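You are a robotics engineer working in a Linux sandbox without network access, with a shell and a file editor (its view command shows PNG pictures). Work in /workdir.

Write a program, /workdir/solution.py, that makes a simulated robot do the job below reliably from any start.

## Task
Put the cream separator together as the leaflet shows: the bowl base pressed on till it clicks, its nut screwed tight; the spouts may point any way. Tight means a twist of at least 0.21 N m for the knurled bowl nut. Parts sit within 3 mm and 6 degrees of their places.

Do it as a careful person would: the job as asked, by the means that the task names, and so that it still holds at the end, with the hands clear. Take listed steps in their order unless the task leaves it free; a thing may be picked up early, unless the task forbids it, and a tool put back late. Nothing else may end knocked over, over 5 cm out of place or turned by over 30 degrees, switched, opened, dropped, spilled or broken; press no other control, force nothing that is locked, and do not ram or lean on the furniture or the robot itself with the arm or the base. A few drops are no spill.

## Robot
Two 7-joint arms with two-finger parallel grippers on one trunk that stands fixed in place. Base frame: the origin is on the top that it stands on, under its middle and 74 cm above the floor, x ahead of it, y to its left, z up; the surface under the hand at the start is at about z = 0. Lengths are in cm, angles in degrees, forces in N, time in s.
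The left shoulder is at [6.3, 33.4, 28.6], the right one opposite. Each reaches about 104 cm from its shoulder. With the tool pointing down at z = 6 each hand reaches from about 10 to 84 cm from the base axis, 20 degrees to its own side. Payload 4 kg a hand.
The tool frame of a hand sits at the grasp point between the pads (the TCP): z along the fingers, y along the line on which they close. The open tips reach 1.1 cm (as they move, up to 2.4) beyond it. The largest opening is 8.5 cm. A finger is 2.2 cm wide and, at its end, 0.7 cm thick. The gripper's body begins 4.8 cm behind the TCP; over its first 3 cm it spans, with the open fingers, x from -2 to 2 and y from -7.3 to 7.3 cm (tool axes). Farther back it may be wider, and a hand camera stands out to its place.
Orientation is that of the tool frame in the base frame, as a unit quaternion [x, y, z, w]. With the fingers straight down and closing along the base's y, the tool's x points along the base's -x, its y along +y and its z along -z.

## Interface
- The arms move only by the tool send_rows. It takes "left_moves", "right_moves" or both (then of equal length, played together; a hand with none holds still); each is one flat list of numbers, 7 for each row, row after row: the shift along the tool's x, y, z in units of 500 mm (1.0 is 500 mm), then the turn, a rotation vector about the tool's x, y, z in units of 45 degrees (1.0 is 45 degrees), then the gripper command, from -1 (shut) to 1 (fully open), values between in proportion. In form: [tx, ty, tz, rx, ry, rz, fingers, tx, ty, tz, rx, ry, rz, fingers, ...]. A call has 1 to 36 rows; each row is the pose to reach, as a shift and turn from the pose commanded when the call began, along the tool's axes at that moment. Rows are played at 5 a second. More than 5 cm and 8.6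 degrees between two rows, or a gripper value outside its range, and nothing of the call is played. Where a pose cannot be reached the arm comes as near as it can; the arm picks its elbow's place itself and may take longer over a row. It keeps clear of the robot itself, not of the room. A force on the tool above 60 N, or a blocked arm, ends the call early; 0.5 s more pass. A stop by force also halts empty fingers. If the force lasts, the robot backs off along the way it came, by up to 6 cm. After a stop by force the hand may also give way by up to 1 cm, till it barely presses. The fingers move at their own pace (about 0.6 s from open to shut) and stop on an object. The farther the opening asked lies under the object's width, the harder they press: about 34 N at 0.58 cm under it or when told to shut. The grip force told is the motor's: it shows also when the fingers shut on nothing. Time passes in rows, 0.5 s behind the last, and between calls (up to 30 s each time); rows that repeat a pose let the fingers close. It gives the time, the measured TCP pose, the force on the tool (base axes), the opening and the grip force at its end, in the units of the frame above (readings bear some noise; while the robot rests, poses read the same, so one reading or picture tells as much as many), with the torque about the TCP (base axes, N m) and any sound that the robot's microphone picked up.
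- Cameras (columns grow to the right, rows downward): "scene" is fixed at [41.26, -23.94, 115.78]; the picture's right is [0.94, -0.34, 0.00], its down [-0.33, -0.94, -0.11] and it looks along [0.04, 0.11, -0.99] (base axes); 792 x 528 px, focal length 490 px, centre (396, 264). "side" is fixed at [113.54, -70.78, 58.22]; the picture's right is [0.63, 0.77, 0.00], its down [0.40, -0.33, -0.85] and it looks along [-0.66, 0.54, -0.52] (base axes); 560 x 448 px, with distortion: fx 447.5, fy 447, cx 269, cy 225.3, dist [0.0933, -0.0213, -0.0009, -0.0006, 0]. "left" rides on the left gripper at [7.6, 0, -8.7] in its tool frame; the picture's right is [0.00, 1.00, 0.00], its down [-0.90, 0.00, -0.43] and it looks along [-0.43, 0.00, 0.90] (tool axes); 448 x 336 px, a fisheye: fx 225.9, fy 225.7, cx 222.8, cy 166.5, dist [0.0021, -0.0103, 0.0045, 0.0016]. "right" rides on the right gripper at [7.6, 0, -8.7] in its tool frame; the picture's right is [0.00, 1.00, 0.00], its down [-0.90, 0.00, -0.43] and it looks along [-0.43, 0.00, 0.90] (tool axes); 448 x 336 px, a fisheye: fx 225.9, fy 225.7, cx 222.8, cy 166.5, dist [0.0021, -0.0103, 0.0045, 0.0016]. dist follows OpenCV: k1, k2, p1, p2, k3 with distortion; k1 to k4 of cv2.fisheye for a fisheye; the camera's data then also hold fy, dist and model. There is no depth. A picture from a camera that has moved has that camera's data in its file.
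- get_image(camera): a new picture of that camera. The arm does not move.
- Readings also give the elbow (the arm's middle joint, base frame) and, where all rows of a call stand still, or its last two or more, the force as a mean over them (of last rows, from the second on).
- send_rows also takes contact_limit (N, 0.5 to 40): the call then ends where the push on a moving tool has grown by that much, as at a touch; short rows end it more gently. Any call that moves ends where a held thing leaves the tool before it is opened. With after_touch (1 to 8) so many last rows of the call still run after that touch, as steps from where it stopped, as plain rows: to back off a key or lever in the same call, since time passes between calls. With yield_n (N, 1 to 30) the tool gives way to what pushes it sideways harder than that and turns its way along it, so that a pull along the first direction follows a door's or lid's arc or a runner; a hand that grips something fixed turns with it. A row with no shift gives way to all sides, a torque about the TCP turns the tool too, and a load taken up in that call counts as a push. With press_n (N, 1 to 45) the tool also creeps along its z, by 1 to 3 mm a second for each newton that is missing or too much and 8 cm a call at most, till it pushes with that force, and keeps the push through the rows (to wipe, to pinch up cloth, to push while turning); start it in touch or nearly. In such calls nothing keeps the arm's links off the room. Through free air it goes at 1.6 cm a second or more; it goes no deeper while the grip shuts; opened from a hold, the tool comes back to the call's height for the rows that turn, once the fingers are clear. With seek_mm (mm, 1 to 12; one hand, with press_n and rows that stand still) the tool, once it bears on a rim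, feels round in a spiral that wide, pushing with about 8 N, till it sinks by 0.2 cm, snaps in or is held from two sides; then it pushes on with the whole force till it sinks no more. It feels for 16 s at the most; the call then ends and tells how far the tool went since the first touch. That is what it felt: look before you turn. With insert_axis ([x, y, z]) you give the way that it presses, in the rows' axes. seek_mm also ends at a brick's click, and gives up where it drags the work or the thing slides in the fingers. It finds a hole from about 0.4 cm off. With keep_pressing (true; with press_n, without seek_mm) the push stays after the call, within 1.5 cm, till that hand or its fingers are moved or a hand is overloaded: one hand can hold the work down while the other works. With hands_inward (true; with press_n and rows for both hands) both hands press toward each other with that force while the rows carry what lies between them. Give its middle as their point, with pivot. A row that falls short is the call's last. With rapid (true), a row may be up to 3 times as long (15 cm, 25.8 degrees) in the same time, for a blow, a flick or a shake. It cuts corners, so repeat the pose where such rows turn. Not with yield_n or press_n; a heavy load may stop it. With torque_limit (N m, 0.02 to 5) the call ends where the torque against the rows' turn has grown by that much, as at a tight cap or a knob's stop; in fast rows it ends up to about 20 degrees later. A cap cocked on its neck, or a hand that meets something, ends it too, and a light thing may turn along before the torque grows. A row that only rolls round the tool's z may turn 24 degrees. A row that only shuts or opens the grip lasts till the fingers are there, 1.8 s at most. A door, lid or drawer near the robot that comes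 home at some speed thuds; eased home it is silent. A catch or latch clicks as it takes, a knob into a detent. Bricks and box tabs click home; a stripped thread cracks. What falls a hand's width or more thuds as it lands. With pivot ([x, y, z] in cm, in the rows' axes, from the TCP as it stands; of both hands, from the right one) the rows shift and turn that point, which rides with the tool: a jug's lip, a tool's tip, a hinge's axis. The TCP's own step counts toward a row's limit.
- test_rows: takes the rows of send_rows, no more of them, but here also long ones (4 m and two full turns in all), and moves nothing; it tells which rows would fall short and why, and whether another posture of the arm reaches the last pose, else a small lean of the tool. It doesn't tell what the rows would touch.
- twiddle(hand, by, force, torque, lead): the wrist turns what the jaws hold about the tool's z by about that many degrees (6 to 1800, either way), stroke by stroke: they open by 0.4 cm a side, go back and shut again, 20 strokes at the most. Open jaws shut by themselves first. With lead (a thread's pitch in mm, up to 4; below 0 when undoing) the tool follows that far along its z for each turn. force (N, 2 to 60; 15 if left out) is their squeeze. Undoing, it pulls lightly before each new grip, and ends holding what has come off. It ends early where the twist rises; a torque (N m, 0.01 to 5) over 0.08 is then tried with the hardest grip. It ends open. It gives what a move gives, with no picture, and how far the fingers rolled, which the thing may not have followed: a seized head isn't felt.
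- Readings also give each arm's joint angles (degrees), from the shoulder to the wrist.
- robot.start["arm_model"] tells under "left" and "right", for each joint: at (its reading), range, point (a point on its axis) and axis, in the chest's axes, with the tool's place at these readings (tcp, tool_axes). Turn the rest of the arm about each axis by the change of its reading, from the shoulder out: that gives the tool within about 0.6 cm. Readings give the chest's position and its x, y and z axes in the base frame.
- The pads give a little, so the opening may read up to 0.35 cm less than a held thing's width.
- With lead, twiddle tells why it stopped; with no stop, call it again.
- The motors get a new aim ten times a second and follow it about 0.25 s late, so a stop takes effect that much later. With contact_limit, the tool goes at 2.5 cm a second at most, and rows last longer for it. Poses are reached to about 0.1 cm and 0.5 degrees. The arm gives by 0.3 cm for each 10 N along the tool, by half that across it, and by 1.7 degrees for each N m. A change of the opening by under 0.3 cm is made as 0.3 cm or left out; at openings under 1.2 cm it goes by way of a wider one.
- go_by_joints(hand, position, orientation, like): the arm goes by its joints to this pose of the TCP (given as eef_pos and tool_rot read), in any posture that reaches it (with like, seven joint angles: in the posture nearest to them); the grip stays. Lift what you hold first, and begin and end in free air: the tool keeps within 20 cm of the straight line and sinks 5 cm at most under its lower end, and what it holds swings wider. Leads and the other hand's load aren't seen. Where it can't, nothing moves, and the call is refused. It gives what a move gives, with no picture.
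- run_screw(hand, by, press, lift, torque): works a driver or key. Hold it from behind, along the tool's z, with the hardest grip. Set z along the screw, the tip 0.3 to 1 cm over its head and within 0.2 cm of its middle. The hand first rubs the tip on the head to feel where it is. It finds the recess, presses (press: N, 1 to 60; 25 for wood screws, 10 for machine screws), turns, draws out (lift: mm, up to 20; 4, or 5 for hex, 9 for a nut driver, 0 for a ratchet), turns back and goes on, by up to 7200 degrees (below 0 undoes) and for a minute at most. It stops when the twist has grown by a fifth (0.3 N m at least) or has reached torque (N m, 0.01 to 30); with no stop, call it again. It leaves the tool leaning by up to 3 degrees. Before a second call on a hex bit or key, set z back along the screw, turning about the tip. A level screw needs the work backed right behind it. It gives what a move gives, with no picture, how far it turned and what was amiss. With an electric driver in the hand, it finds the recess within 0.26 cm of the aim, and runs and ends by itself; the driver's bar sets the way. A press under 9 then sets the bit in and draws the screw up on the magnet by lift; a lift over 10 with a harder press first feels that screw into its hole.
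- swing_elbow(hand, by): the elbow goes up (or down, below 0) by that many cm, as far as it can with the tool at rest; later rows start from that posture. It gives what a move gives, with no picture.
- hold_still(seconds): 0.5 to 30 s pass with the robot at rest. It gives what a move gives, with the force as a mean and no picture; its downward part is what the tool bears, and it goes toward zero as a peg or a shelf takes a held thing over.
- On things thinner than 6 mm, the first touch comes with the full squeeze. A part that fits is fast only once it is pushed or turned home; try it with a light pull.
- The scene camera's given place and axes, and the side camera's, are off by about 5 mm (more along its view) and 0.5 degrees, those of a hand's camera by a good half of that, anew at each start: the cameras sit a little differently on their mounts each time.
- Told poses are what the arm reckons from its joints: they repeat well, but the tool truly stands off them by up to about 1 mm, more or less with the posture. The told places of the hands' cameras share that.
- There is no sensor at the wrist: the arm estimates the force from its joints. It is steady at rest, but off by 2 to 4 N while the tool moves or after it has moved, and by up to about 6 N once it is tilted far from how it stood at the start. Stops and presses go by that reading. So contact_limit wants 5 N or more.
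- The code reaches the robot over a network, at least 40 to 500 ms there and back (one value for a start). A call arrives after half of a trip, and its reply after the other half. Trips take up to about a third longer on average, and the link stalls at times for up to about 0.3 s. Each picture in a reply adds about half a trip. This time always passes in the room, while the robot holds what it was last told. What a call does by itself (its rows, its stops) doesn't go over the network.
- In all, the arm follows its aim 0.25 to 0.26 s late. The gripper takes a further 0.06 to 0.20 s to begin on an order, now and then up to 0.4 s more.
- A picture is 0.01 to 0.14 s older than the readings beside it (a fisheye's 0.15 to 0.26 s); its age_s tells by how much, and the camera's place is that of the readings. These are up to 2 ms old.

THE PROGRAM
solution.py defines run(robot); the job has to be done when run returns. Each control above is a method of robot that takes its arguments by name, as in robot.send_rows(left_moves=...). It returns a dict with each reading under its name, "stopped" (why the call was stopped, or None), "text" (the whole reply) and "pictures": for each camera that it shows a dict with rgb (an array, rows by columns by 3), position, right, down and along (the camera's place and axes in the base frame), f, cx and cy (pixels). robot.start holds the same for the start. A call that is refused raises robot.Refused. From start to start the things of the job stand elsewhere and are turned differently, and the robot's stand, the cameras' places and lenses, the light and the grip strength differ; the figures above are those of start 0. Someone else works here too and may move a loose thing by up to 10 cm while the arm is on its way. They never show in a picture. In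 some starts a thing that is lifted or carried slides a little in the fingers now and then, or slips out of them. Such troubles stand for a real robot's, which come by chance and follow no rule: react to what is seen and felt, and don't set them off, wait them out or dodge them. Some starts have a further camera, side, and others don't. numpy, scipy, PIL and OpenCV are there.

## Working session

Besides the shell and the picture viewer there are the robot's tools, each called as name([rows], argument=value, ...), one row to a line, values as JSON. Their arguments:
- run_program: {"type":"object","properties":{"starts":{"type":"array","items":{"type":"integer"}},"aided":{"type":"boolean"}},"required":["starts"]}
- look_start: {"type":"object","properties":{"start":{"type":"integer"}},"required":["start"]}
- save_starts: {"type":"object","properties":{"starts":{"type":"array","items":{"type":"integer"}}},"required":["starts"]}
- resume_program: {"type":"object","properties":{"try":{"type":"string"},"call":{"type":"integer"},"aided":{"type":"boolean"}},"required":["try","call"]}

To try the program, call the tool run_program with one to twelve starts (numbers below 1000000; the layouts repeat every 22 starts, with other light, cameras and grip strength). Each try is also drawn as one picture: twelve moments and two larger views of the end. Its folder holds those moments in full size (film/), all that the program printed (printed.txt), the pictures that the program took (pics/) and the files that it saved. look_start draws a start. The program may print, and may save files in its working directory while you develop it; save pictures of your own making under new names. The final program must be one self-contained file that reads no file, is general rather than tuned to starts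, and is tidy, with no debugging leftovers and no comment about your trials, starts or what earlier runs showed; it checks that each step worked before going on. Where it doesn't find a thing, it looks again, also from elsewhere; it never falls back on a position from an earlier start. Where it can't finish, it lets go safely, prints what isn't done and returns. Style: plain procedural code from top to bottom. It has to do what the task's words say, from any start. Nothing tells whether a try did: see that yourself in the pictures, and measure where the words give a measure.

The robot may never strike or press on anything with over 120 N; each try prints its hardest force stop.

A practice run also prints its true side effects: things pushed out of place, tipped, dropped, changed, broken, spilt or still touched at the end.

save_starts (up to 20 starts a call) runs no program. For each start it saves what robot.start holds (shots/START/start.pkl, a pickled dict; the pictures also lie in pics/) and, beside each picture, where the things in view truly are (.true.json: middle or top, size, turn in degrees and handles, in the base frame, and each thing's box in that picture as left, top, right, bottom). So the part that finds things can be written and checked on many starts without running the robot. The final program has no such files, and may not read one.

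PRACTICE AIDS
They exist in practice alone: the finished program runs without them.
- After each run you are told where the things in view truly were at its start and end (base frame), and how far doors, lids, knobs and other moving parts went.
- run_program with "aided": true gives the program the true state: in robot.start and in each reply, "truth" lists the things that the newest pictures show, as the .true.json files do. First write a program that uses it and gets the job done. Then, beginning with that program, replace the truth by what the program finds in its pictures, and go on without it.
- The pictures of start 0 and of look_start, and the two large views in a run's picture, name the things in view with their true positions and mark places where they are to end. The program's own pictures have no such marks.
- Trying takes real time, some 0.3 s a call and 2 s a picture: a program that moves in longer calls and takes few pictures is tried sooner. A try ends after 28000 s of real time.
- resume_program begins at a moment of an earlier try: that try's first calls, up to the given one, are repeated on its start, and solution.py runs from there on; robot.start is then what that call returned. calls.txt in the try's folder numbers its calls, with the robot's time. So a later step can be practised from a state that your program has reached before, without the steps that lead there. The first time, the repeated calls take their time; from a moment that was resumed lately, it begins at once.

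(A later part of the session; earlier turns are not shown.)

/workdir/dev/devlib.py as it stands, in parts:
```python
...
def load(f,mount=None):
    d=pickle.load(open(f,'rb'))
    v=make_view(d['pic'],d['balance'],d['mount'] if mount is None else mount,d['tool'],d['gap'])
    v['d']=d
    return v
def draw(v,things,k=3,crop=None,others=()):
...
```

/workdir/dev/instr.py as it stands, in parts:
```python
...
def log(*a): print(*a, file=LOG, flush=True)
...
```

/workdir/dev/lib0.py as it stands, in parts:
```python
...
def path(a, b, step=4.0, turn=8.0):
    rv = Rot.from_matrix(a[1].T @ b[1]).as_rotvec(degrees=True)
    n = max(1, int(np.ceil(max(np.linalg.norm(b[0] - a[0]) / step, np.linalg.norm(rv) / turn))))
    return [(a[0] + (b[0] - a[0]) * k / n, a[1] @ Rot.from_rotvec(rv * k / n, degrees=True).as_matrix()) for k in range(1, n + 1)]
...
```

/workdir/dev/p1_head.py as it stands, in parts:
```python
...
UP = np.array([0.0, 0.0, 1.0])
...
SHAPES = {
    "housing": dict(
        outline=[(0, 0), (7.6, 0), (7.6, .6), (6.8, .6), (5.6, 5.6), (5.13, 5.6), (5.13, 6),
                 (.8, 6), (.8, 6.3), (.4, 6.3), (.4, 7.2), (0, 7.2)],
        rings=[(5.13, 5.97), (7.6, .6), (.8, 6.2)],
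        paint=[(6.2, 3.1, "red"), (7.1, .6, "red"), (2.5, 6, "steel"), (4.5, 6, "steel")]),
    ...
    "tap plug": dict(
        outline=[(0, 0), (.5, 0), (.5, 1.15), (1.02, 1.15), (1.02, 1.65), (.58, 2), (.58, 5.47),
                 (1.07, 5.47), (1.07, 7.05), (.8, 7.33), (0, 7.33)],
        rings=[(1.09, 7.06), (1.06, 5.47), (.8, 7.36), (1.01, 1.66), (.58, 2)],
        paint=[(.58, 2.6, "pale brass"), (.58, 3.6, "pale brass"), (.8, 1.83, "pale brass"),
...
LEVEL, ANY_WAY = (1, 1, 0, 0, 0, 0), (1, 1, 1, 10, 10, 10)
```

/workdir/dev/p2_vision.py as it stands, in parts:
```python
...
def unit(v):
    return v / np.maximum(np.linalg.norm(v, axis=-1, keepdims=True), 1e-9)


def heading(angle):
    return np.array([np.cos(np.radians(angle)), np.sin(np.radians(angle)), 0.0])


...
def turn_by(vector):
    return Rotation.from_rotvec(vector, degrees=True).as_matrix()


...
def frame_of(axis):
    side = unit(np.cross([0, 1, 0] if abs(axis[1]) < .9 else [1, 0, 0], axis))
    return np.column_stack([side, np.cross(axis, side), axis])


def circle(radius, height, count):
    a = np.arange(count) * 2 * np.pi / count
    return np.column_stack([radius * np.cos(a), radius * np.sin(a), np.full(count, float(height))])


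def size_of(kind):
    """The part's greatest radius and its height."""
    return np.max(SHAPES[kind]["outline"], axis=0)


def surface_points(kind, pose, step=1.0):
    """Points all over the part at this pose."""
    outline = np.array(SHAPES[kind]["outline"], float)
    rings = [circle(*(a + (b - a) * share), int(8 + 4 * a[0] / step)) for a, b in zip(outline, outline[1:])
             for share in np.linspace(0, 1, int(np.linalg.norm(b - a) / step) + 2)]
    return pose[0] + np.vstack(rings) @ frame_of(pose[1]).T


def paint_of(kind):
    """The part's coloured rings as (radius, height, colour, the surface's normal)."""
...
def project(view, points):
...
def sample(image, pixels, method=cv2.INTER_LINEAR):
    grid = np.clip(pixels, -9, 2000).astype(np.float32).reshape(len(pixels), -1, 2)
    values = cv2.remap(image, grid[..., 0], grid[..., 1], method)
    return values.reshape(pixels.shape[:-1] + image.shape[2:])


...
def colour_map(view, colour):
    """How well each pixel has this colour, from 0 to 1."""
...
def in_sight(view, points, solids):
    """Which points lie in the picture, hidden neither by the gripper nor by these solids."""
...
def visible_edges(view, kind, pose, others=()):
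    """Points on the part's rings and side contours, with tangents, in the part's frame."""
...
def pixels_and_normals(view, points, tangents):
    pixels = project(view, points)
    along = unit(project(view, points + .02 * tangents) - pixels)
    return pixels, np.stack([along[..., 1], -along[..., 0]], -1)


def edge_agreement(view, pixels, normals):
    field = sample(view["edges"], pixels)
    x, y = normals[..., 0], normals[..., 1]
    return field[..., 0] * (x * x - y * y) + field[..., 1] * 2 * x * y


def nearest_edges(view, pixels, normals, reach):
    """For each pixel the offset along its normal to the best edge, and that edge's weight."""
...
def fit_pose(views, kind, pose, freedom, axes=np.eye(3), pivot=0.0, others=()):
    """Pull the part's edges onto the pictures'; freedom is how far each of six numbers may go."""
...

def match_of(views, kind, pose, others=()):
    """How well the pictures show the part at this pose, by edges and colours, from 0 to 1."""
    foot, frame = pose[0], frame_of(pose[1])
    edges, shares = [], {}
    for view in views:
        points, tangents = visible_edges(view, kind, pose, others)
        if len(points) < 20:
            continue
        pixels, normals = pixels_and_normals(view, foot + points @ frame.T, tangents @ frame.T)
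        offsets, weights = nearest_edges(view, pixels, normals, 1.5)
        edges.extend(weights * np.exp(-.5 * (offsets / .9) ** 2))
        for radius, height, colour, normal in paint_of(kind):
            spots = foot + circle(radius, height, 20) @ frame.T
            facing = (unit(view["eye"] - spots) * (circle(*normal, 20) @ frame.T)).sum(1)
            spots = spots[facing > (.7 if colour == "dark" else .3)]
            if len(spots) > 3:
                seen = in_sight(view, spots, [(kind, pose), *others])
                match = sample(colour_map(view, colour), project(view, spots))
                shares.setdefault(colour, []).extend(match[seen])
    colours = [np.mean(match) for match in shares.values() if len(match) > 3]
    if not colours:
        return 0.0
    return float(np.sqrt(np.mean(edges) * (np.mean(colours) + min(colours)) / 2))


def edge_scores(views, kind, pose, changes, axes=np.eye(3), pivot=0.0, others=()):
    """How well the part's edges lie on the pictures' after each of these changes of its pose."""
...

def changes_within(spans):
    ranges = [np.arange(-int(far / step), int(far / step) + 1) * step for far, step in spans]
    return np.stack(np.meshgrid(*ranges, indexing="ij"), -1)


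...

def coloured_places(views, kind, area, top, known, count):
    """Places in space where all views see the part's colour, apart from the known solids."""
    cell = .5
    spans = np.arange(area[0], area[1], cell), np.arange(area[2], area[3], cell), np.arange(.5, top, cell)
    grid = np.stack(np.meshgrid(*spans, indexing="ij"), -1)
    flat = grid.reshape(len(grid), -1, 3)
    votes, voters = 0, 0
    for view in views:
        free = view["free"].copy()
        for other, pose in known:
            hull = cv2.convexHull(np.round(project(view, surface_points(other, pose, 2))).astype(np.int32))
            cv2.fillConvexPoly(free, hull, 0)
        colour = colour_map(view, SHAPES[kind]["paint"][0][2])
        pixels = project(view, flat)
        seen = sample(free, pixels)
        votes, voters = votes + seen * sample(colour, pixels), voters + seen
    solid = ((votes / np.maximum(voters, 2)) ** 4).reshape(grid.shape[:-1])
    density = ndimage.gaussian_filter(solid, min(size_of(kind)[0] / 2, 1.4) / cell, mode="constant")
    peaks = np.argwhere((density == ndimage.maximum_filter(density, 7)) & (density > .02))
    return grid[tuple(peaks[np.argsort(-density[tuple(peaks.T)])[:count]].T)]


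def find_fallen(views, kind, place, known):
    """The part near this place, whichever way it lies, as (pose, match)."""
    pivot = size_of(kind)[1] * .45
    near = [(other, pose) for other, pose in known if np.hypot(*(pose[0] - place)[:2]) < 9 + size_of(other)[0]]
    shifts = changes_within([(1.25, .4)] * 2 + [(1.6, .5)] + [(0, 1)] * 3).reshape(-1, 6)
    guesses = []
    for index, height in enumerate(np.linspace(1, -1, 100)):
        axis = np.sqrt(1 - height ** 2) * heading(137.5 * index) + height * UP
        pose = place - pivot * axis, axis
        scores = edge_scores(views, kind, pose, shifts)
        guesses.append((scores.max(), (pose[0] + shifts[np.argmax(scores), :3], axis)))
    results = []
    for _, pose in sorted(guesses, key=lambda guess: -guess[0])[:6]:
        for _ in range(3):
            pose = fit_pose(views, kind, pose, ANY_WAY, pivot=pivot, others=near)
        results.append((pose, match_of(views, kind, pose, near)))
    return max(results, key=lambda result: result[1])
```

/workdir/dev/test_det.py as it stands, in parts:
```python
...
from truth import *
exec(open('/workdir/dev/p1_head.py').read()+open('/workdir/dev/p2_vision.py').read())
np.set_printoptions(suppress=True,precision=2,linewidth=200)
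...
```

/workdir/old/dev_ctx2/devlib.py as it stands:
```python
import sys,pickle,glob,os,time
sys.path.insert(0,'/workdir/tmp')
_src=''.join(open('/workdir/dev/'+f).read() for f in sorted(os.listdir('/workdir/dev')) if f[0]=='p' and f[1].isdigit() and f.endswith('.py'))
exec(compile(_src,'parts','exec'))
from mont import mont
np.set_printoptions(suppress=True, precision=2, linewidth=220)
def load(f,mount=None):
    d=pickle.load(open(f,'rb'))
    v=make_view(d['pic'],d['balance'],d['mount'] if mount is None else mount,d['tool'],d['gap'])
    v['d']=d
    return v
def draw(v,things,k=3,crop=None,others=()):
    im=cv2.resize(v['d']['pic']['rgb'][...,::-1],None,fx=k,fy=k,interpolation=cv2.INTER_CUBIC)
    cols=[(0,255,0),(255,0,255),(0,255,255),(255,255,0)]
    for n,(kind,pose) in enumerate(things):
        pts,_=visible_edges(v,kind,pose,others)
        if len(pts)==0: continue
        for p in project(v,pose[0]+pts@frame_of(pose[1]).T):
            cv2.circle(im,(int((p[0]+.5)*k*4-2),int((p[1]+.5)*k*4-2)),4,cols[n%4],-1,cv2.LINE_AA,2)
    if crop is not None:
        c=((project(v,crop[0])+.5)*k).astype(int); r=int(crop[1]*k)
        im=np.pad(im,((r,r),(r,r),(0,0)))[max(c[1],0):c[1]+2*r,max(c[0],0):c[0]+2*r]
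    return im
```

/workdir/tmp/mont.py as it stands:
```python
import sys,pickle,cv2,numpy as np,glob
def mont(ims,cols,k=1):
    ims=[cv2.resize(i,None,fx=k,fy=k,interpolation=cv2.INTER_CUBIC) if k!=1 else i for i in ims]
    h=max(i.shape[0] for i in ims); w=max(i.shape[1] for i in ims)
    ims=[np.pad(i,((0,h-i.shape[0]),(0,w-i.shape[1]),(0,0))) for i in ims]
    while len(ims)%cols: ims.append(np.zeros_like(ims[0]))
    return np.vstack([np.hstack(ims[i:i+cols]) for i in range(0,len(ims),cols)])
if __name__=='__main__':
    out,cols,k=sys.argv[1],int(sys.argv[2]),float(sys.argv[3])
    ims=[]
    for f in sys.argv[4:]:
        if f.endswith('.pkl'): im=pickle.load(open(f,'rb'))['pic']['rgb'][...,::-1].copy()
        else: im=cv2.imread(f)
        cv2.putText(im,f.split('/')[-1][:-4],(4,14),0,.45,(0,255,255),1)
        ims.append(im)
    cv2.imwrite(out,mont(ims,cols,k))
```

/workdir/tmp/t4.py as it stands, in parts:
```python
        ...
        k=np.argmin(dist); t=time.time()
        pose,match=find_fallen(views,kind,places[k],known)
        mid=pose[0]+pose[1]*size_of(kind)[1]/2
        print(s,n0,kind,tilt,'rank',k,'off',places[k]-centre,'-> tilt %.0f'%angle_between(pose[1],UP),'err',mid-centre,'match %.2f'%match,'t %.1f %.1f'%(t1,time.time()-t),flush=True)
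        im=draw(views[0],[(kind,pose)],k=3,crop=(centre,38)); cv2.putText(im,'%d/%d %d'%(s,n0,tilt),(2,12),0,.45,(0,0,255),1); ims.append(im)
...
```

View /workdir/tmp/a.png

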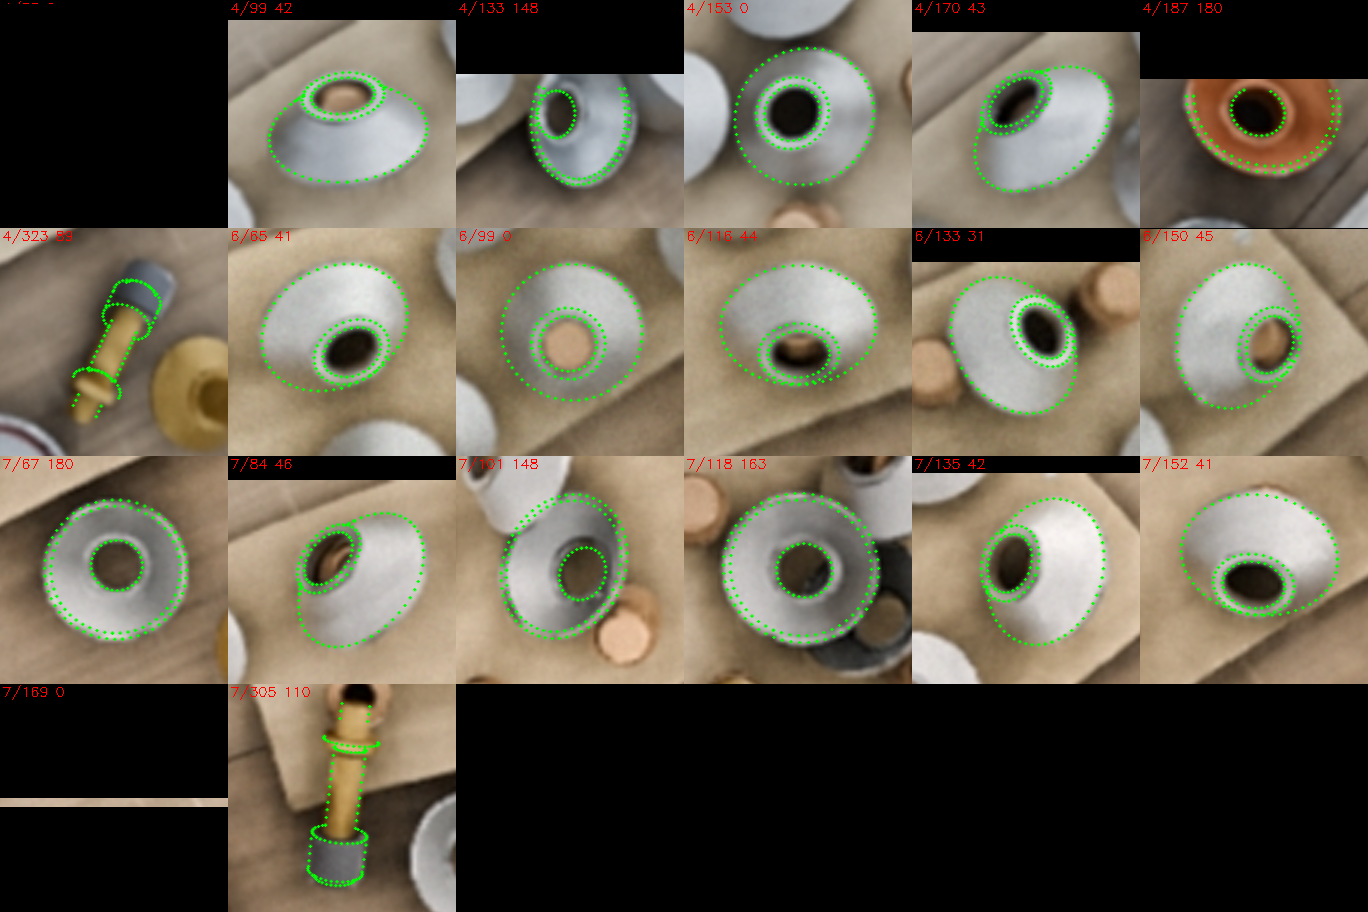

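```bash
cd /workdir; python3 - <<'E'
s=open('/workdir/dev/p2_vision.py').read()
s=s.replace('''    density = ndimage.gaussian_filter(solid, min(size_of(kind)[0] / 2, 1.4) / cell, mode="constant")
    peaks = np.argwhere((density == ndimage.maximum_filter(density, 7)) & (density > .02))
''','''    blur = np.clip(size_of(kind)[0] / 2, 1, 1.4) / cell
    density = ndimage.gaussian_filter(solid, blur, mode=("nearest", "nearest", "constant"))
    density -= 1.5 * ndimage.gaussian_filter(density, (3 * blur, 3 * blur, 0), mode="nearest")
    peaks = np.argwhere((density == ndimage.maximum_filter(density, 7)) & (density > .02))
''')
s=s.replace('''    for index, height in enumerate(np.linspace(1, -1, 100)):''','''    for index, height in enumerate(np.linspace(1, -1, int(50 * max(size_of(kind)[1], 2)))):''')
s=s.replace("key=lambda guess: -guess[0])[:6]:","key=lambda guess: -guess[0])[:len(guesses) // 16]:")
s=s.replace("changes_within([(1.25, .4)] * 2 + [(1.6, .5)] + [(0, 1)] * 3)","changes_within([(1.65, .4)] * 2 + [(1.6, .5)] + [(0, 1)] * 3)")
open('/workdir/dev/p2_vision.py','w').write(s)
s=open('/workdir/tmp/t4.py').read()
s=s.replace("        mid=pose[0]","        oth=[round(find_fallen(views,kind,p,known)[1],2) for i,p in enumerate(places[:3]) if dist[i]>4]\n        mid=pose[0]").replace("flush=True","oth,flush=True")
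open('/workdir/tmp/t4.py','w').write(s)
E
(python3 tmp/t4.py disc,neckeddisc,tapplug 4,6,7 > tmp/o1.txt &  python3 tmp/t4.py disc,neckeddisc,tapplug 9,10,13,25 > tmp/o2.txt; wait); cat tmp/o1.txt tmp/o2.txt | sed 's/  */ /g'
```

```text
4 82 disc 0 rank 5 off [-0.7 1.7 -1. ] -> tilt 1 err [ 0.02 -0.08 0.12] match 0.87 t 0.1 10.3 [0.44, 0.58, 0.55]
4 99 disc 42 rank 0 off [-1.3 -0.5 0.1] -> tilt 42 err [-0.02 -0.12 -0.15] match 0.79 t 0.1 7.9 [0.57, 0.66]
4 116 disc 180 [ 58.8 -44.5 0.9] NO PLACE 29.9 [37.38 24.85 46.75 9.67 51.21 11.07]
4 133 disc 148 rank 1 off [-0.3 -0.7 0.5] -> tilt 150 err [-0.03 -0.01 -0.45] match 0.73 t 0.1 10.2 [0.53, 0.53]
4 153 disc 0 rank 1 off [ 0.7 -0.7 0.4] -> tilt 2 err [ 0. -0. -0.1] match 0.75 t 0.1 10.7 [0.67, 0.75]
4 170 disc 43 rank 0 off [-0.5 -1.3 0.2] -> tilt 41 err [-0.06 -0.12 -0.1 ] match 0.67 t 0.1 9.9 [0.53, 0.74]
4 187 necked disc 180 rank 0 off [-0.2 -0.2 1.8] -> tilt 177 err [ 0.07 -0.14 0.04] match 0.80 t 0.1 4.6 []
4 323 tap plug 89 rank 0 off [-0.7 0.3 0.9] -> tilt 131 err [ 0.13 -0.2 -0.2 ] match 0.49 t 0.1 33.7 [0.29, 0.35]
6 65 disc 41 rank 0 off [1.2 0.1 0.3] -> tilt 41 err [ 0.1 -0.05 -0.07] match 0.69 t 0.1 9.4 [0.81, 0.39]
6 82 disc 180 rank 5 off [-1.1 0.3 1.1] -> tilt 178 err [ 0.08 -0.09 0.13] match 0.74 t 0.1 10.1 [0.61, 0.79, 0.59]
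6 99 disc 0 rank 0 off [ 0.8 -0.8 -0.5] -> tilt 1 err [ 0.15 -0.12 0.08] match 0.72 t 0.1 7.3 [0.56, 0.57]
6 116 disc 44 rank 0 off [ 1. -0.5 0.2] -> tilt 43 err [ 0.11 -0.07 -0.07] match 0.62 t 0.1 6.9 [0.5, 0.64]
6 133 disc 31 rank 0 off [0.1 1. 0.1] -> tilt 31 err [ 0.1 -0.09 0.11] match 0.76 t 0.1 8.3 [0.46, 0.57]
6 150 disc 45 rank 0 off [1. 0.3 0.1] -> tilt 44 err [ 0.12 -0.03 -0.04] match 0.71 t 0.1 9.7 [0.59, 0.69]
7 67 disc 180 rank 1 off [-0.2 0.2 1.1] -> tilt 177 err [ 0.08 -0.14 0.07] match 0.78 t 0.1 8.2 [0.71, 0.58]
7 84 disc 46 rank 0 off [-0.7 -1.1 0.2] -> tilt 46 err [-0.01 -0.14 -0.07] match 0.64 t 0.1 8.5 [0.41, 0.56]
7 101 disc 148 rank 0 off [ 0.3 1.1 -0.2] -> tilt 149 err [-0.08 -0.07 -0.11] match 0.66 t 0.1 9.4 [0.54, 0.63]
7 118 disc 163 rank 2 off [-0.3 1.3 0. ] -> tilt 165 err [ 0.01 -0.15 0.04] match 0.79 t 0.1 10.4 [0.62, 0.65]
7 135 disc 42 rank 0 off [-0.4 -1. 0.2] -> tilt 42 err [ 0.05 -0.15 -0.09] match 0.70 t 0.1 9.9 [0.46, 0.64]
7 152 disc 41 rank 0 off [ 0.7 -1. 0.2] -> tilt 42 err [ 0.01 -0.11 -0.16] match 0.66 t 0.1 11.8 [0.5, 0.51]
7 169 disc 0 rank 1 off [0.5 0.5 1.1] -> tilt 0 err [ 0.08 -0.11 0.18] match 0.81 t 0.1 8.0 [0.52, 0.69]
7 305 tap plug 110 rank 0 off [ 0.9 -0.3 0.4] -> tilt 106 err [ 0.26 -0.19 0.08] match 0.61 t 0.1 45.0 [0.39, 0.38]
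9 70 disc 44 rank 1 off [ 0.8 -0.9 0.1] -> tilt 45 err [ 0.06 -0.1 -0.16] match 0.62 t 0.1 10.3 [0.54, 0.46]
9 87 disc 180 rank 4 off [-1.3 -0.6 0.1] -> tilt 178 err [ 0.07 -0.06 -0.19] match 0.71 t 0.2 12.2 [0.52, 0.6, 0.6]
9 104 disc 180 rank 1 off [0.5 0.9 1.1] -> tilt 176 err [-0.01 -0.01 -0.15] match 0.73 t 0.1 10.8 [0.62, 0.33]
9 121 disc 180 rank 2 off [-0.9 0.2 0.4] -> tilt 174 err [-0.05 -0.23 -0.07] match 0.70 t 0.1 11.2 [0.59, 0.55]
9 138 disc 180 rank 2 off [0.4 0.5 0.4] -> tilt 178 err [ 0.03 -0.1 -0.06] match 0.71 t 0.2 14.2 [0.5, 0.61]
9 155 disc 15 rank 0 off [-0.5 0.6 0.9] -> tilt 15 err [ 0.08 -0.07 0.07] match 0.81 t 0.1 8.0 [0.52, 0.72]
10 67 disc 175 rank 1 off [-0.3 -0.6 0.7] -> tilt 173 err [-0.04 -0.07 -0.03] match 0.79 t 0.1 9.7 [0.89, 0.61]
10 84 disc 0 rank 1 off [ 0.2 0.7 -0.5] -> tilt 1 err [ 0.05 -0.03 0.16] match 0.88 t 0.1 8.1 [0.67, 0.6]
10 101 disc 171 rank 0 off [0.2 0.9 0.6] -> tilt 173 err [-0.02 -0. -0.01] match 0.77 t 0.1 7.2 [0.54, 0.65]
10 118 disc 180 rank 0 off [-0.2 -0.5 1.6] -> tilt 177 err [ 0.03 -0.05 0.17] match 0.84 t 0.1 6.9 [0.52, 0.55]
10 152 disc 0 rank 1 off [ 1. -1.9 1.1] -> tilt 15 err [-0.13 -0.13 0.07] match 0.64 t 0.2 9.1 [0.52, 0.73]
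13 67 disc 180 rank 0 off [-0.1 0. 1.6] -> tilt 178 err [ 0.09 -0.04 0.12] match 0.79 t 0.1 10.7 [0.58, 0.61]
13 84 disc 43 rank 0 off [ 1. -0.2 0.1] -> tilt 44 err [ 0.03 -0.05 -0.12] match 0.71 t 0.1 7.6 [0.57, 0.64]
13 101 disc 41 rank 0 off [-0.4 0.9 0.6] -> tilt 42 err [ 0.01 -0.08 0.05] match 0.80 t 0.1 8.9 [0.63, 0.43]
13 135 disc 157 rank 0 off [-0.4 1.1 -0.1] -> tilt 159 err [ 0.1 -0.1 -0.07] match 0.71 t 0.2 8.8 [0.47, 0.77]
13 152 disc 0 rank 1 off [0.4 0.8 1.1] -> tilt 1 err [ 0. -0.05 0.14] match 0.78 t 0.1 7.7 [0.52, 0.72]
13 169 disc 160 rank 0 off [1. 1. 0.4] -> tilt 162 err [ 0.03 -0.14 -0.13] match 0.72 t 0.2 8.7 [0.74, 0.51]
25 82 disc 0 rank 0 off [ 1.3 -0.2 1.1] -> tilt 2 err [0.16 0.17 0.06] match 0.70 t 0.1 8.7 [0.48, 0.5]
25 99 disc 135 rank 1 off [-0.7 -0.2 0.1] -> tilt 131 err [ 0.33 0.14 -0.1 ] match 0.53 t 0.1 10.0 [0.58, 0.48]
25 116 disc 146 rank 0 off [2.1 1. 0.3] -> tilt 150 err [0.29 0.06 0.07] match 0.77 t 0.1 14.0 [0.57, 0.79]
25 133 disc 175 rank 0 off [-0.6 0.1 0.7] -> tilt 172 err [ 0.16 0.17 -0.18] match 0.72 t 0.1 12.5 [0.56, 0.73]
25 150 disc 0 rank 0 off [0.5 0.1 0.4] -> tilt 1 err [0.15 0.13 0.07] match 0.70 t 0.1 9.7 [0.8, 0.47]
25 167 disc 0 rank 1 off [0.1 1.2 1.1] -> tilt 2 err [ 0.11 0.07 -0.03] match 0.81 t 0.1 9.2 [0.64, 0.75]
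25 184 disc 47 rank 0 off [0.1 1.2 0.7] -> tilt 47 err [ 0.17 0.09 -0.04] match 0.71 t 0.1 9.9 [0.67, 0.73]
```

```bash
cd /workdir; cat > tmp/t5.py <<'E'
import sys,re; sys.path.insert(0,'/workdir/dev')
from devlib import *
def case(s,n0):
    for line in open('runs/014_start%d/log.txt'%s):
        m=re.match(r'DROP (\d+) ([a-z ]+?)  h \d+ moved \[(.*?)\] tilt (\d+) \[(.*?)\] \[(.*?)\]',line)
        if not m or int(m[1])!=n0: continue
        kind,tilt,centre=m[2],int(m[4]),np.array(eval(m[6]))
        origin=centre[:2]-np.array(m[3].split(),float)
        fs=sorted(f for f in glob.glob('runs/014_start%d/v*_drop*.pkl'%s) if n0<int(f.split('/v')[1][:3])<=n0+12)[:3]
        views=[load(f) for f in fs]; d=views[0]['d']
        me=min(d['loose'],key=lambda t:np.linalg.norm(t['pose'][0][:2]-origin)+100*(t['kind']!=kind))
        known=[(t['kind'],t['pose']) for t in d['stack']+d['loose'] if t is not me]
        return kind,centre,origin,views,known
if __name__=='__main__':
    ims=[]
    for s,n0 in ((6,65),(7,67),(10,67),(13,67)):
        kind,centre,origin,views,known=case(s,n0)
        x,y=np.round(origin)
        places=coloured_places(views,kind,(x-22,x+22,y-22,y+22),8,known,6)
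        R=[find_fallen(views,kind,p,known) for p in places[:3] if np.linalg.norm(p-centre)>4]
        print([(r[0][0],round(r[1],2)) for r in R])
        ims.append(draw(views[1],[(kind,r[0]) for r in R],k=1.5))
    cv2.imwrite('tmp/a.png',mont(ims,2))
E
python3 tmp/t5.py
```

```text
[(array([ 49.38, -62.78,   2.6 ]), 0.81), (array([ 59.  , -55.93,   3.38]), 0.39)]
[(array([ 63.48, -42.78,   2.31]), 0.71), (array([ 65.33, -34.  ,   5.94]), 0.58)]
[(array([ 49.31, -62.77,   2.63]), 0.89), (array([ 59.01, -52.54,   2.81]), 0.61)]
[(array([ 65.38, -56.74,   5.09]), 0.58), (array([ 65.06, -41.24,   7.7 ]), 0.61)]
```

View /workdir/tmp/a.png

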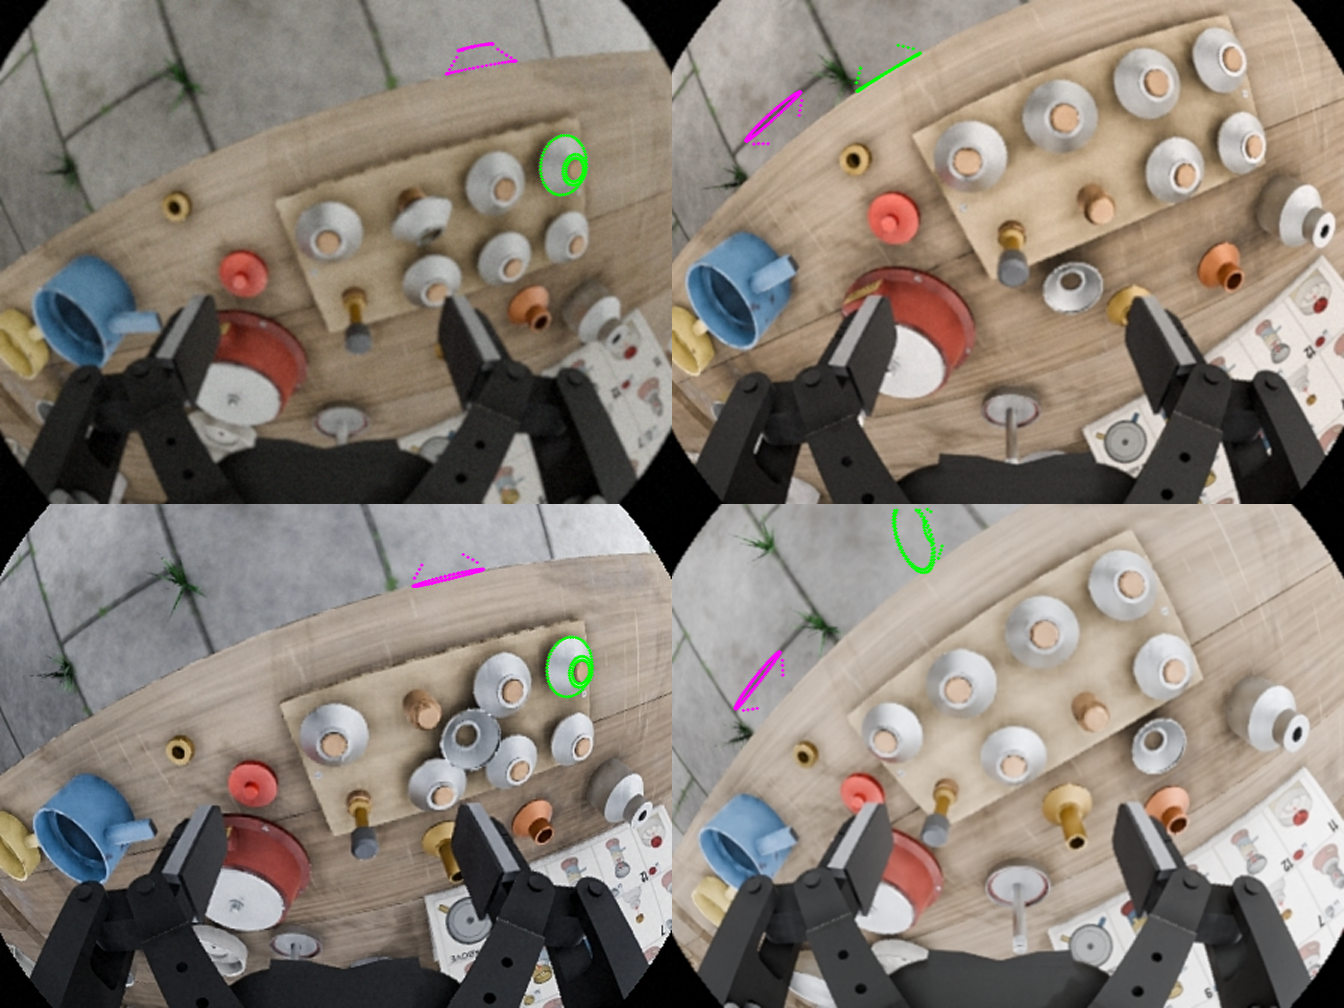

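```bash
cd /workdir; cat > tmp/t6.py <<'E'
import sys,re; sys.path.insert(0,'/workdir/dev')
from devlib import *
from t5 import case
for s in (6,10):
    kind,centre,origin,views,known=case(s,65 if s==6 else 67)
    print([(t['pose'][0],round(t['match'],2)) for t in views[0]['d']['loose'] if t['kind']=='disc'])
kind,centre,origin,views,known=case(4,323)
best=[]
for b in range(0,360,10):
    ax=heading(b); pose=(centre-ax*3.66,ax)
    for _ in range(3): pose=fit_pose(views,kind,pose,ANY_WAY,pivot=3.3)
    best.append((match_of(views,kind,pose),b,pose))
best.sort(key=lambda x:-x[0]); print(best[:3])
pose=best[0][2]
print(edge_scores(views,kind,pose,np.zeros((1,6))))
cv2.imwrite('tmp/a.png',mont([draw(v,[(kind,pose)],k=5,crop=(centre,45)) for v in views],3))
E
python3 tmp/t6.py
```

```text
[(array([ 49.35, -47.8 ,   2.62]), 0.74), (array([ 49.3 , -40.24,   2.62]), 0.66), (array([ 41.69, -55.14,   2.62]), 0.52), (array([ 41.73, -47.75,   2.62]), 0.52), (array([ 49.25, -55.29,   2.62]), 0.51), (array([ 41.72, -62.66,   2.62]), 0.5), (array([ 10.61, -45.86,   2.62]), 0.47)]
[(array([ 49.23, -47.74,   2.62]), 0.82), (array([ 49.28, -40.22,   2.62]), 0.74), (array([ 41.74, -55.25,   2.62]), 0.61), (array([ 41.78, -62.85,   2.62]), 0.6), (array([ 49.47, -55.34,   2.62]), 0.6), (array([ 41.7 , -47.77,   2.62]), 0.58), (array([ 19.72, -50.97,   2.62]), 0.53)]
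[(0.5736950770883917, 350, (array([ 52.58, -30.29,   0.95]), array([ 0.98, -0.17,  0.04]))), (0.5731874483390493, 340, (array([ 52.58, -30.29,   0.95]), array([ 0.98, -0.17,  0.04]))), (0.5726621194459551, 0, (array([ 52.58, -30.29,   0.95]), array([ 0.98, -0.17,  0.04])))]
[0.77]
```

View /workdir/tmp/a.png

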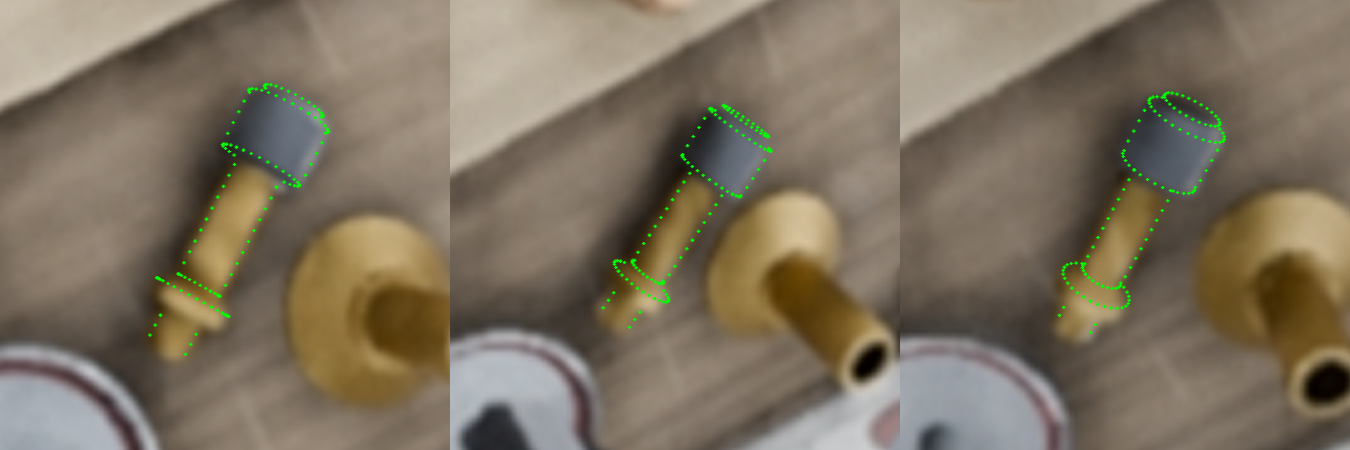

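```bash
cd /workdir; python3 - <<'E'
s=open('/workdir/dev/p2_vision.py').read()
a=s.index('def match_of'); b=s.index('def changes_within')
s=s[:a]+'''def visible_paint(view, kind, pose, others=()):
    """For each colour the points of the part that show it to the camera."""
    frame, painted = frame_of(pose[1]), {}
    for radius, height, colour, normal in paint_of(kind):
        spots = pose[0] + circle(radius, height, 20) @ frame.T
        facing = (unit(view["eye"] - spots) * (circle(*normal, 20) @ frame.T)).sum(1)
        spots = spots[facing > (.7 if colour == "dark" else .3)]
        if len(spots) > 3:
            painted.setdefault(colour, []).extend(spots[in_sight(view, spots, [(kind, pose), *others])])
    return {colour: np.array(spots) for colour, spots in painted.items() if len(spots) > 3}


def match_of(views, kind, pose, others=()):
    """How well the pictures show the part at this pose, by edges and colours, from 0 to 1."""
    foot, frame = pose[0], frame_of(pose[1])
    edges, shares = [], {}
    for view in views:
        points, tangents = visible_edges(view, kind, pose, others)
        if len(points) < 20:
            continue
        pixels, normals = pixels_and_normals(view, foot + points @ frame.T, tangents @ frame.T)
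        offsets, weights = nearest_edges(view, pixels, normals, 1.5)
        edges.extend(weights * np.exp(-.5 * (offsets / .9) ** 2))
        for colour, spots in visible_paint(view, kind, pose, others).items():
            shares.setdefault(colour, []).extend(sample(colour_map(view, colour), project(view, spots)))
    colours = [np.mean(match) for match in shares.values()]
    return float(np.sqrt(np.mean(edges) * (np.mean(colours) + min(colours)) / 2)) if colours else 0.0


def edge_scores(views, kind, pose, changes, axes=np.eye(3), pivot=0.0, others=()):
    """How well the part's edges lie on the pictures' after each of these changes of its pose."""
    frame = frame_of(pose[1])
    turns = turn_by(changes[:, 3:] @ axes.T).transpose(0, 2, 1)
    centres = pose[0] + pivot * pose[1] + changes[:, :3] @ axes.T
    scores = np.zeros(len(changes))
    for view in views:
        points, tangents = visible_edges(view, kind, pose, others)
        if len(points) >= 20:
            thin = slice(None, None, 1 + len(points) // 120)
            arms, tangents = (points[thin] - pivot * UP) @ frame.T, tangents[thin] @ frame.T
            pixels, normals = pixels_and_normals(view, centres[:, None] + arms @ turns, tangents @ turns)
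            scores += edge_agreement(view, pixels, normals).mean(1)
    return scores


def colour_scores(views, kind, pose, shifts):
    """How well the part's colours lie on the pictures' after each of these shifts."""
    scores = np.zeros(len(shifts))
    for view in views:
        painted = visible_paint(view, kind, pose)
        for colour, spots in painted.items():
            pixels = project(view, shifts[:, None] + spots[::1 + len(spots) // 16])
            scores += sample(colour_map(view, colour), pixels).mean(1) / len(painted)
    return scores


'''+s[b:]
a=s.index('def coloured_places')
s=s[:a]+'''def silhouette(view, solids):
    mask = np.zeros(view["free"].shape, np.uint8)
    for kind, pose in solids:
        pixels = np.clip(project(view, surface_points(kind, pose, 2)), -999, 999)
        cv2.fillConvexPoly(mask, cv2.convexHull(np.round(pixels).astype(np.int32)), 1)
    return mask


def coloured_places(views, kind, area, top, known, count):
    """Compact places in space where all views see the part's colour, apart from the known solids."""
    cell = .5
    spans = np.arange(area[0], area[1], cell), np.arange(area[2], area[3], cell), np.arange(.5, top, cell)
    grid = np.stack(np.meshgrid(*spans, indexing="ij"), -1)
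    votes, voters = 0, 0
    for view in views:
        pixels = project(view, grid.reshape(len(grid), -1, 3))
        seen = sample(view["free"] * (1 - silhouette(view, known)), pixels)
        votes += seen * sample(colour_map(view, SHAPES[kind]["paint"][0][2]), pixels)
        voters += seen
    solid = ((votes / np.maximum(voters, 2)) ** 4).reshape(grid.shape[:-1])
    blur = np.clip(size_of(kind)[0] / 2, 1, 1.4) / cell
    density = ndimage.gaussian_filter(solid, blur, mode=("nearest", "nearest", "constant"))
    density -= 1.5 * ndimage.gaussian_filter(density, (3 * blur, 3 * blur, 0), mode="nearest")
    peaks = np.argwhere((density == ndimage.maximum_filter(density, 7)) & (density > .02))
    return grid[tuple(peaks[np.argsort(-density[tuple(peaks.T)])[:count]].T)]


def stands_out(views, kind, pose, known):
    """The share of the part's surroundings in the pictures that hasn't its own colour."""
    shares = []
    for view in views:
        own = silhouette(view, [(kind, pose)])
        inner, outer = (cv2.dilate(own, np.ones((size, size), np.uint8)) for size in (7, 17))
        border = (outer > inner) & (view["free"] > silhouette(view, known))
        shares.extend(1 - colour_map(view, SHAPES[kind]["paint"][0][2])[border])
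    return float(np.mean(shares)) if shares else 1.0


def find_fallen(views, kind, place, others):
    """The part near this place, whichever way it lies, as (pose, match)."""
    pivot = size_of(kind)[1] * .45
    changes = changes_within([(1.65, .4)] * 2 + [(1.6, .5)] + [(0, 1)] * 3).reshape(-1, 6)
    guesses = []
    for index, height in enumerate(np.linspace(1, -1, int(np.clip(100 * pivot, 100, 250)))):
        axis = np.sqrt(1 - height ** 2) * heading(137.5 * index) + height * UP
        pose = place - pivot * axis, axis
        colours = colour_scores(views, kind, pose, changes[:, :3])
        likely = np.argsort(-colours)[:150]
        scores = colours[likely] + edge_scores(views, kind, pose, changes[likely])
        guesses.append((scores.max(), (pose[0] + changes[likely[np.argmax(scores)], :3], axis)))
    results = []
    for _, pose in sorted(guesses, key=lambda guess: -guess[0])[:len(guesses) // 14]:
        for _ in range(3):
            pose = fit_pose(views, kind, pose, ANY_WAY, pivot=pivot, others=others)
        results.append((pose, match_of(views, kind, pose, others)))
    return max(results, key=lambda result: result[1])
'''
open('/workdir/dev/p2_vision.py','w').write(s)
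h=open('/workdir/dev/p1_head.py').read()
h=h.replace('''        outline=[(0, 0), (.5, 0), (.5, 1.15), (1.02, 1.15), (1.02, 1.65), (.58, 2), (.58, 5.47),
                 (1.07, 5.47), (1.07, 7.05), (.8, 7.33), (0, 7.33)],
        rings=[(1.09, 7.06), (1.06, 5.47), (.8, 7.36), (1.01, 1.66), (.58, 2)],''','''        outline=[(0, 0), (.5, 0), (.58, 1.3), (1.02, 1.35), (1.02, 1.65), (.58, 2), (.58, 5.3),
                 (1.07, 5.47), (1.07, 7.05), (.8, 7.33), (0, 7.33)],
        rings=[(1.09, 7.06), (1.06, 5.47), (.8, 7.36), (1.01, 1.66), (.58, 2)],''')
open('/workdir/dev/p1_head.py','w').write(h)
s=open('/workdir/tmp/t4.py').read()
s=s.replace("pose,match=find_fallen(views,kind,places[k],known)","pose,match=ff(views,kind,places[k],known)").replace("round(find_fallen(","round(ff(")
s=s.replace("ims=[]\n","""ims=[]
def ff(views,kind,p,known):
    pose,m=find_fallen(views,kind,p,[(o,q) for o,q in known if np.hypot(*(q[0]-p)[:2])<9+size_of(o)[0]])
    return pose,m*stands_out(views,kind,pose,known)**.5
""")
open('/workdir/tmp/t4.py','w').write(s)
E
export OMP_NUM_THREADS=1; (python3 tmp/t4.py disc,neckeddisc,tapplug 4,7 > tmp/o1.txt &  python3 tmp/t4.py disc,neckeddisc,tapplug 9,13,25 > tmp/o2.txt; wait); cat tmp/o1.txt tmp/o2.txt | sed 's/  */ /g; s/ off \[[^]]*\]//'
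```

```text
4 82 disc 0 rank 5 -> tilt 1 err [ 0.02 -0.08 0.12] match 0.86 t 0.1 9.1 [0.26, 0.3, 0.27]
4 99 disc 42 rank 0 -> tilt 42 err [-0.02 -0.12 -0.15] match 0.79 t 0.1 9.7 [0.29, 0.6]
4 116 disc 180 [ 58.8 -44.5 0.9] NO PLACE 29.9 [37.38 24.85 46.75 9.67 51.21 11.07]
4 133 disc 148 rank 1 -> tilt 145 err [-0.12 -0.05 -0.37] match 0.73 t 0.1 6.5 [0.28, 0.19]
4 153 disc 0 rank 1 -> tilt 2 err [ 0. -0. -0.1] match 0.74 t 0.1 13.5 [0.15, 0.74]
4 170 disc 43 rank 0 -> tilt 41 err [-0.06 -0.12 -0.1 ] match 0.67 t 0.2 7.5 [0.24, 0.74]
4 187 necked disc 180 rank 0 -> tilt 177 err [ 0.07 -0.14 0.04] match 0.80 t 0.1 4.2 []
4 323 tap plug 89 rank 0 -> tilt 87 err [-0. -0.11 -0.01] match 0.51 t 0.1 34.4 [0.44, 0.35]
7 67 disc 180 rank 1 -> tilt 177 err [ 0.08 -0.14 0.07] match 0.78 t 0.1 10.1 [0.27, 0.41]
7 84 disc 46 rank 0 -> tilt 46 err [-0.01 -0.14 -0.07] match 0.64 t 0.1 10.2 [0.21, 0.24]
7 101 disc 148 rank 0 -> tilt 149 err [-0.08 -0.07 -0.11] match 0.64 t 0.1 10.7 [0.3, 0.2]
7 118 disc 163 rank 2 -> tilt 165 err [ 0.01 -0.15 0.04] match 0.75 t 0.1 6.6 [0.1, 0.32]
7 135 disc 42 rank 0 -> tilt 42 err [ 0.05 -0.15 -0.09] match 0.70 t 0.1 7.1 [0.29, 0.48]
7 152 disc 41 rank 0 -> tilt 42 err [ 0.01 -0.12 -0.16] match 0.66 t 0.2 8.8 [0.24, 0.28]
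7 169 disc 0 rank 1 -> tilt 1 err [ 0.08 -0.12 0.16] match 0.81 t 0.1 6.4 [0.34, 0.68]
7 305 tap plug 110 rank 0 -> tilt 106 err [ 0.25 -0.19 0.05] match 0.36 t 0.1 25.9 [0.33, 0.35]
9 70 disc 44 rank 1 -> tilt 47 err [ 0.06 -0.1 -0.12] match 0.62 t 0.1 7.8 [0.51, 0.17]
9 87 disc 180 rank 4 -> tilt 178 err [ 0.07 -0.06 -0.19] match 0.62 t 0.1 9.9 [0.21, 0.56, 0.6]
9 104 disc 180 rank 1 -> tilt 176 err [-0.01 -0.01 -0.15] match 0.69 t 0.1 8.3 [0.14, 0.1]
9 121 disc 180 rank 2 -> tilt 174 err [-0.05 -0.23 -0.07] match 0.69 t 0.2 12.8 [0.54, 0.21]
9 138 disc 180 rank 2 -> tilt 178 err [ 0.03 -0.1 -0.06] match 0.70 t 0.1 10.3 [0.18, 0.52]
9 155 disc 15 rank 0 -> tilt 15 err [ 0.08 -0.07 0.07] match 0.77 t 0.1 8.4 [0.2, 0.71]
13 67 disc 180 rank 0 -> tilt 178 err [ 0.09 -0.04 0.12] match 0.79 t 0.1 8.5 [0.17, 0.19]
13 84 disc 43 rank 0 -> tilt 44 err [ 0.03 -0.05 -0.13] match 0.71 t 0.2 11.3 [0.15, 0.18]
13 101 disc 41 rank 0 -> tilt 42 err [ 0.01 -0.08 0.04] match 0.78 t 0.1 7.6 [0.16, 0.2]
13 135 disc 157 rank 0 -> tilt 159 err [ 0.1 -0.1 -0.07] match 0.71 t 0.1 13.6 [0.21, 0.72]
13 152 disc 0 rank 1 -> tilt 1 err [ 0. -0.05 0.14] match 0.68 t 0.2 7.8 [0.18, 0.72]
13 169 disc 160 rank 0 -> tilt 162 err [ 0.03 -0.14 -0.13] match 0.70 t 0.1 10.6 [0.74, 0.17]
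25 82 disc 0 rank 0 -> tilt 2 err [0.16 0.17 0.06] match 0.69 t 0.1 7.2 [0.1, 0.42]
25 99 disc 135 rank 1 -> tilt 58 err [-0.64 -2.38 -1.48] match 0.52 t 0.1 6.6 [0.17, 0.16]
25 116 disc 146 rank 0 -> tilt 150 err [0.29 0.07 0.08] match 0.76 t 0.1 8.1 [0.18, 0.64]
25 133 disc 175 rank 0 -> tilt 173 err [ 0.16 0.17 -0.18] match 0.72 t 0.1 7.7 [0.15, 0.73]
25 150 disc 0 rank 0 -> tilt 1 err [0.15 0.13 0.07] match 0.69 t 0.1 7.1 [0.58, 0.07]
25 167 disc 0 rank 1 -> tilt 2 err [ 0.11 0.07 -0.03] match 0.65 t 0.1 11.2 [0.19, 0.75]
25 184 disc 47 rank 0 -> tilt 47 err [ 0.17 0.09 -0.04] match 0.69 t 0.2 10.0 [0.16, 0.72]
```

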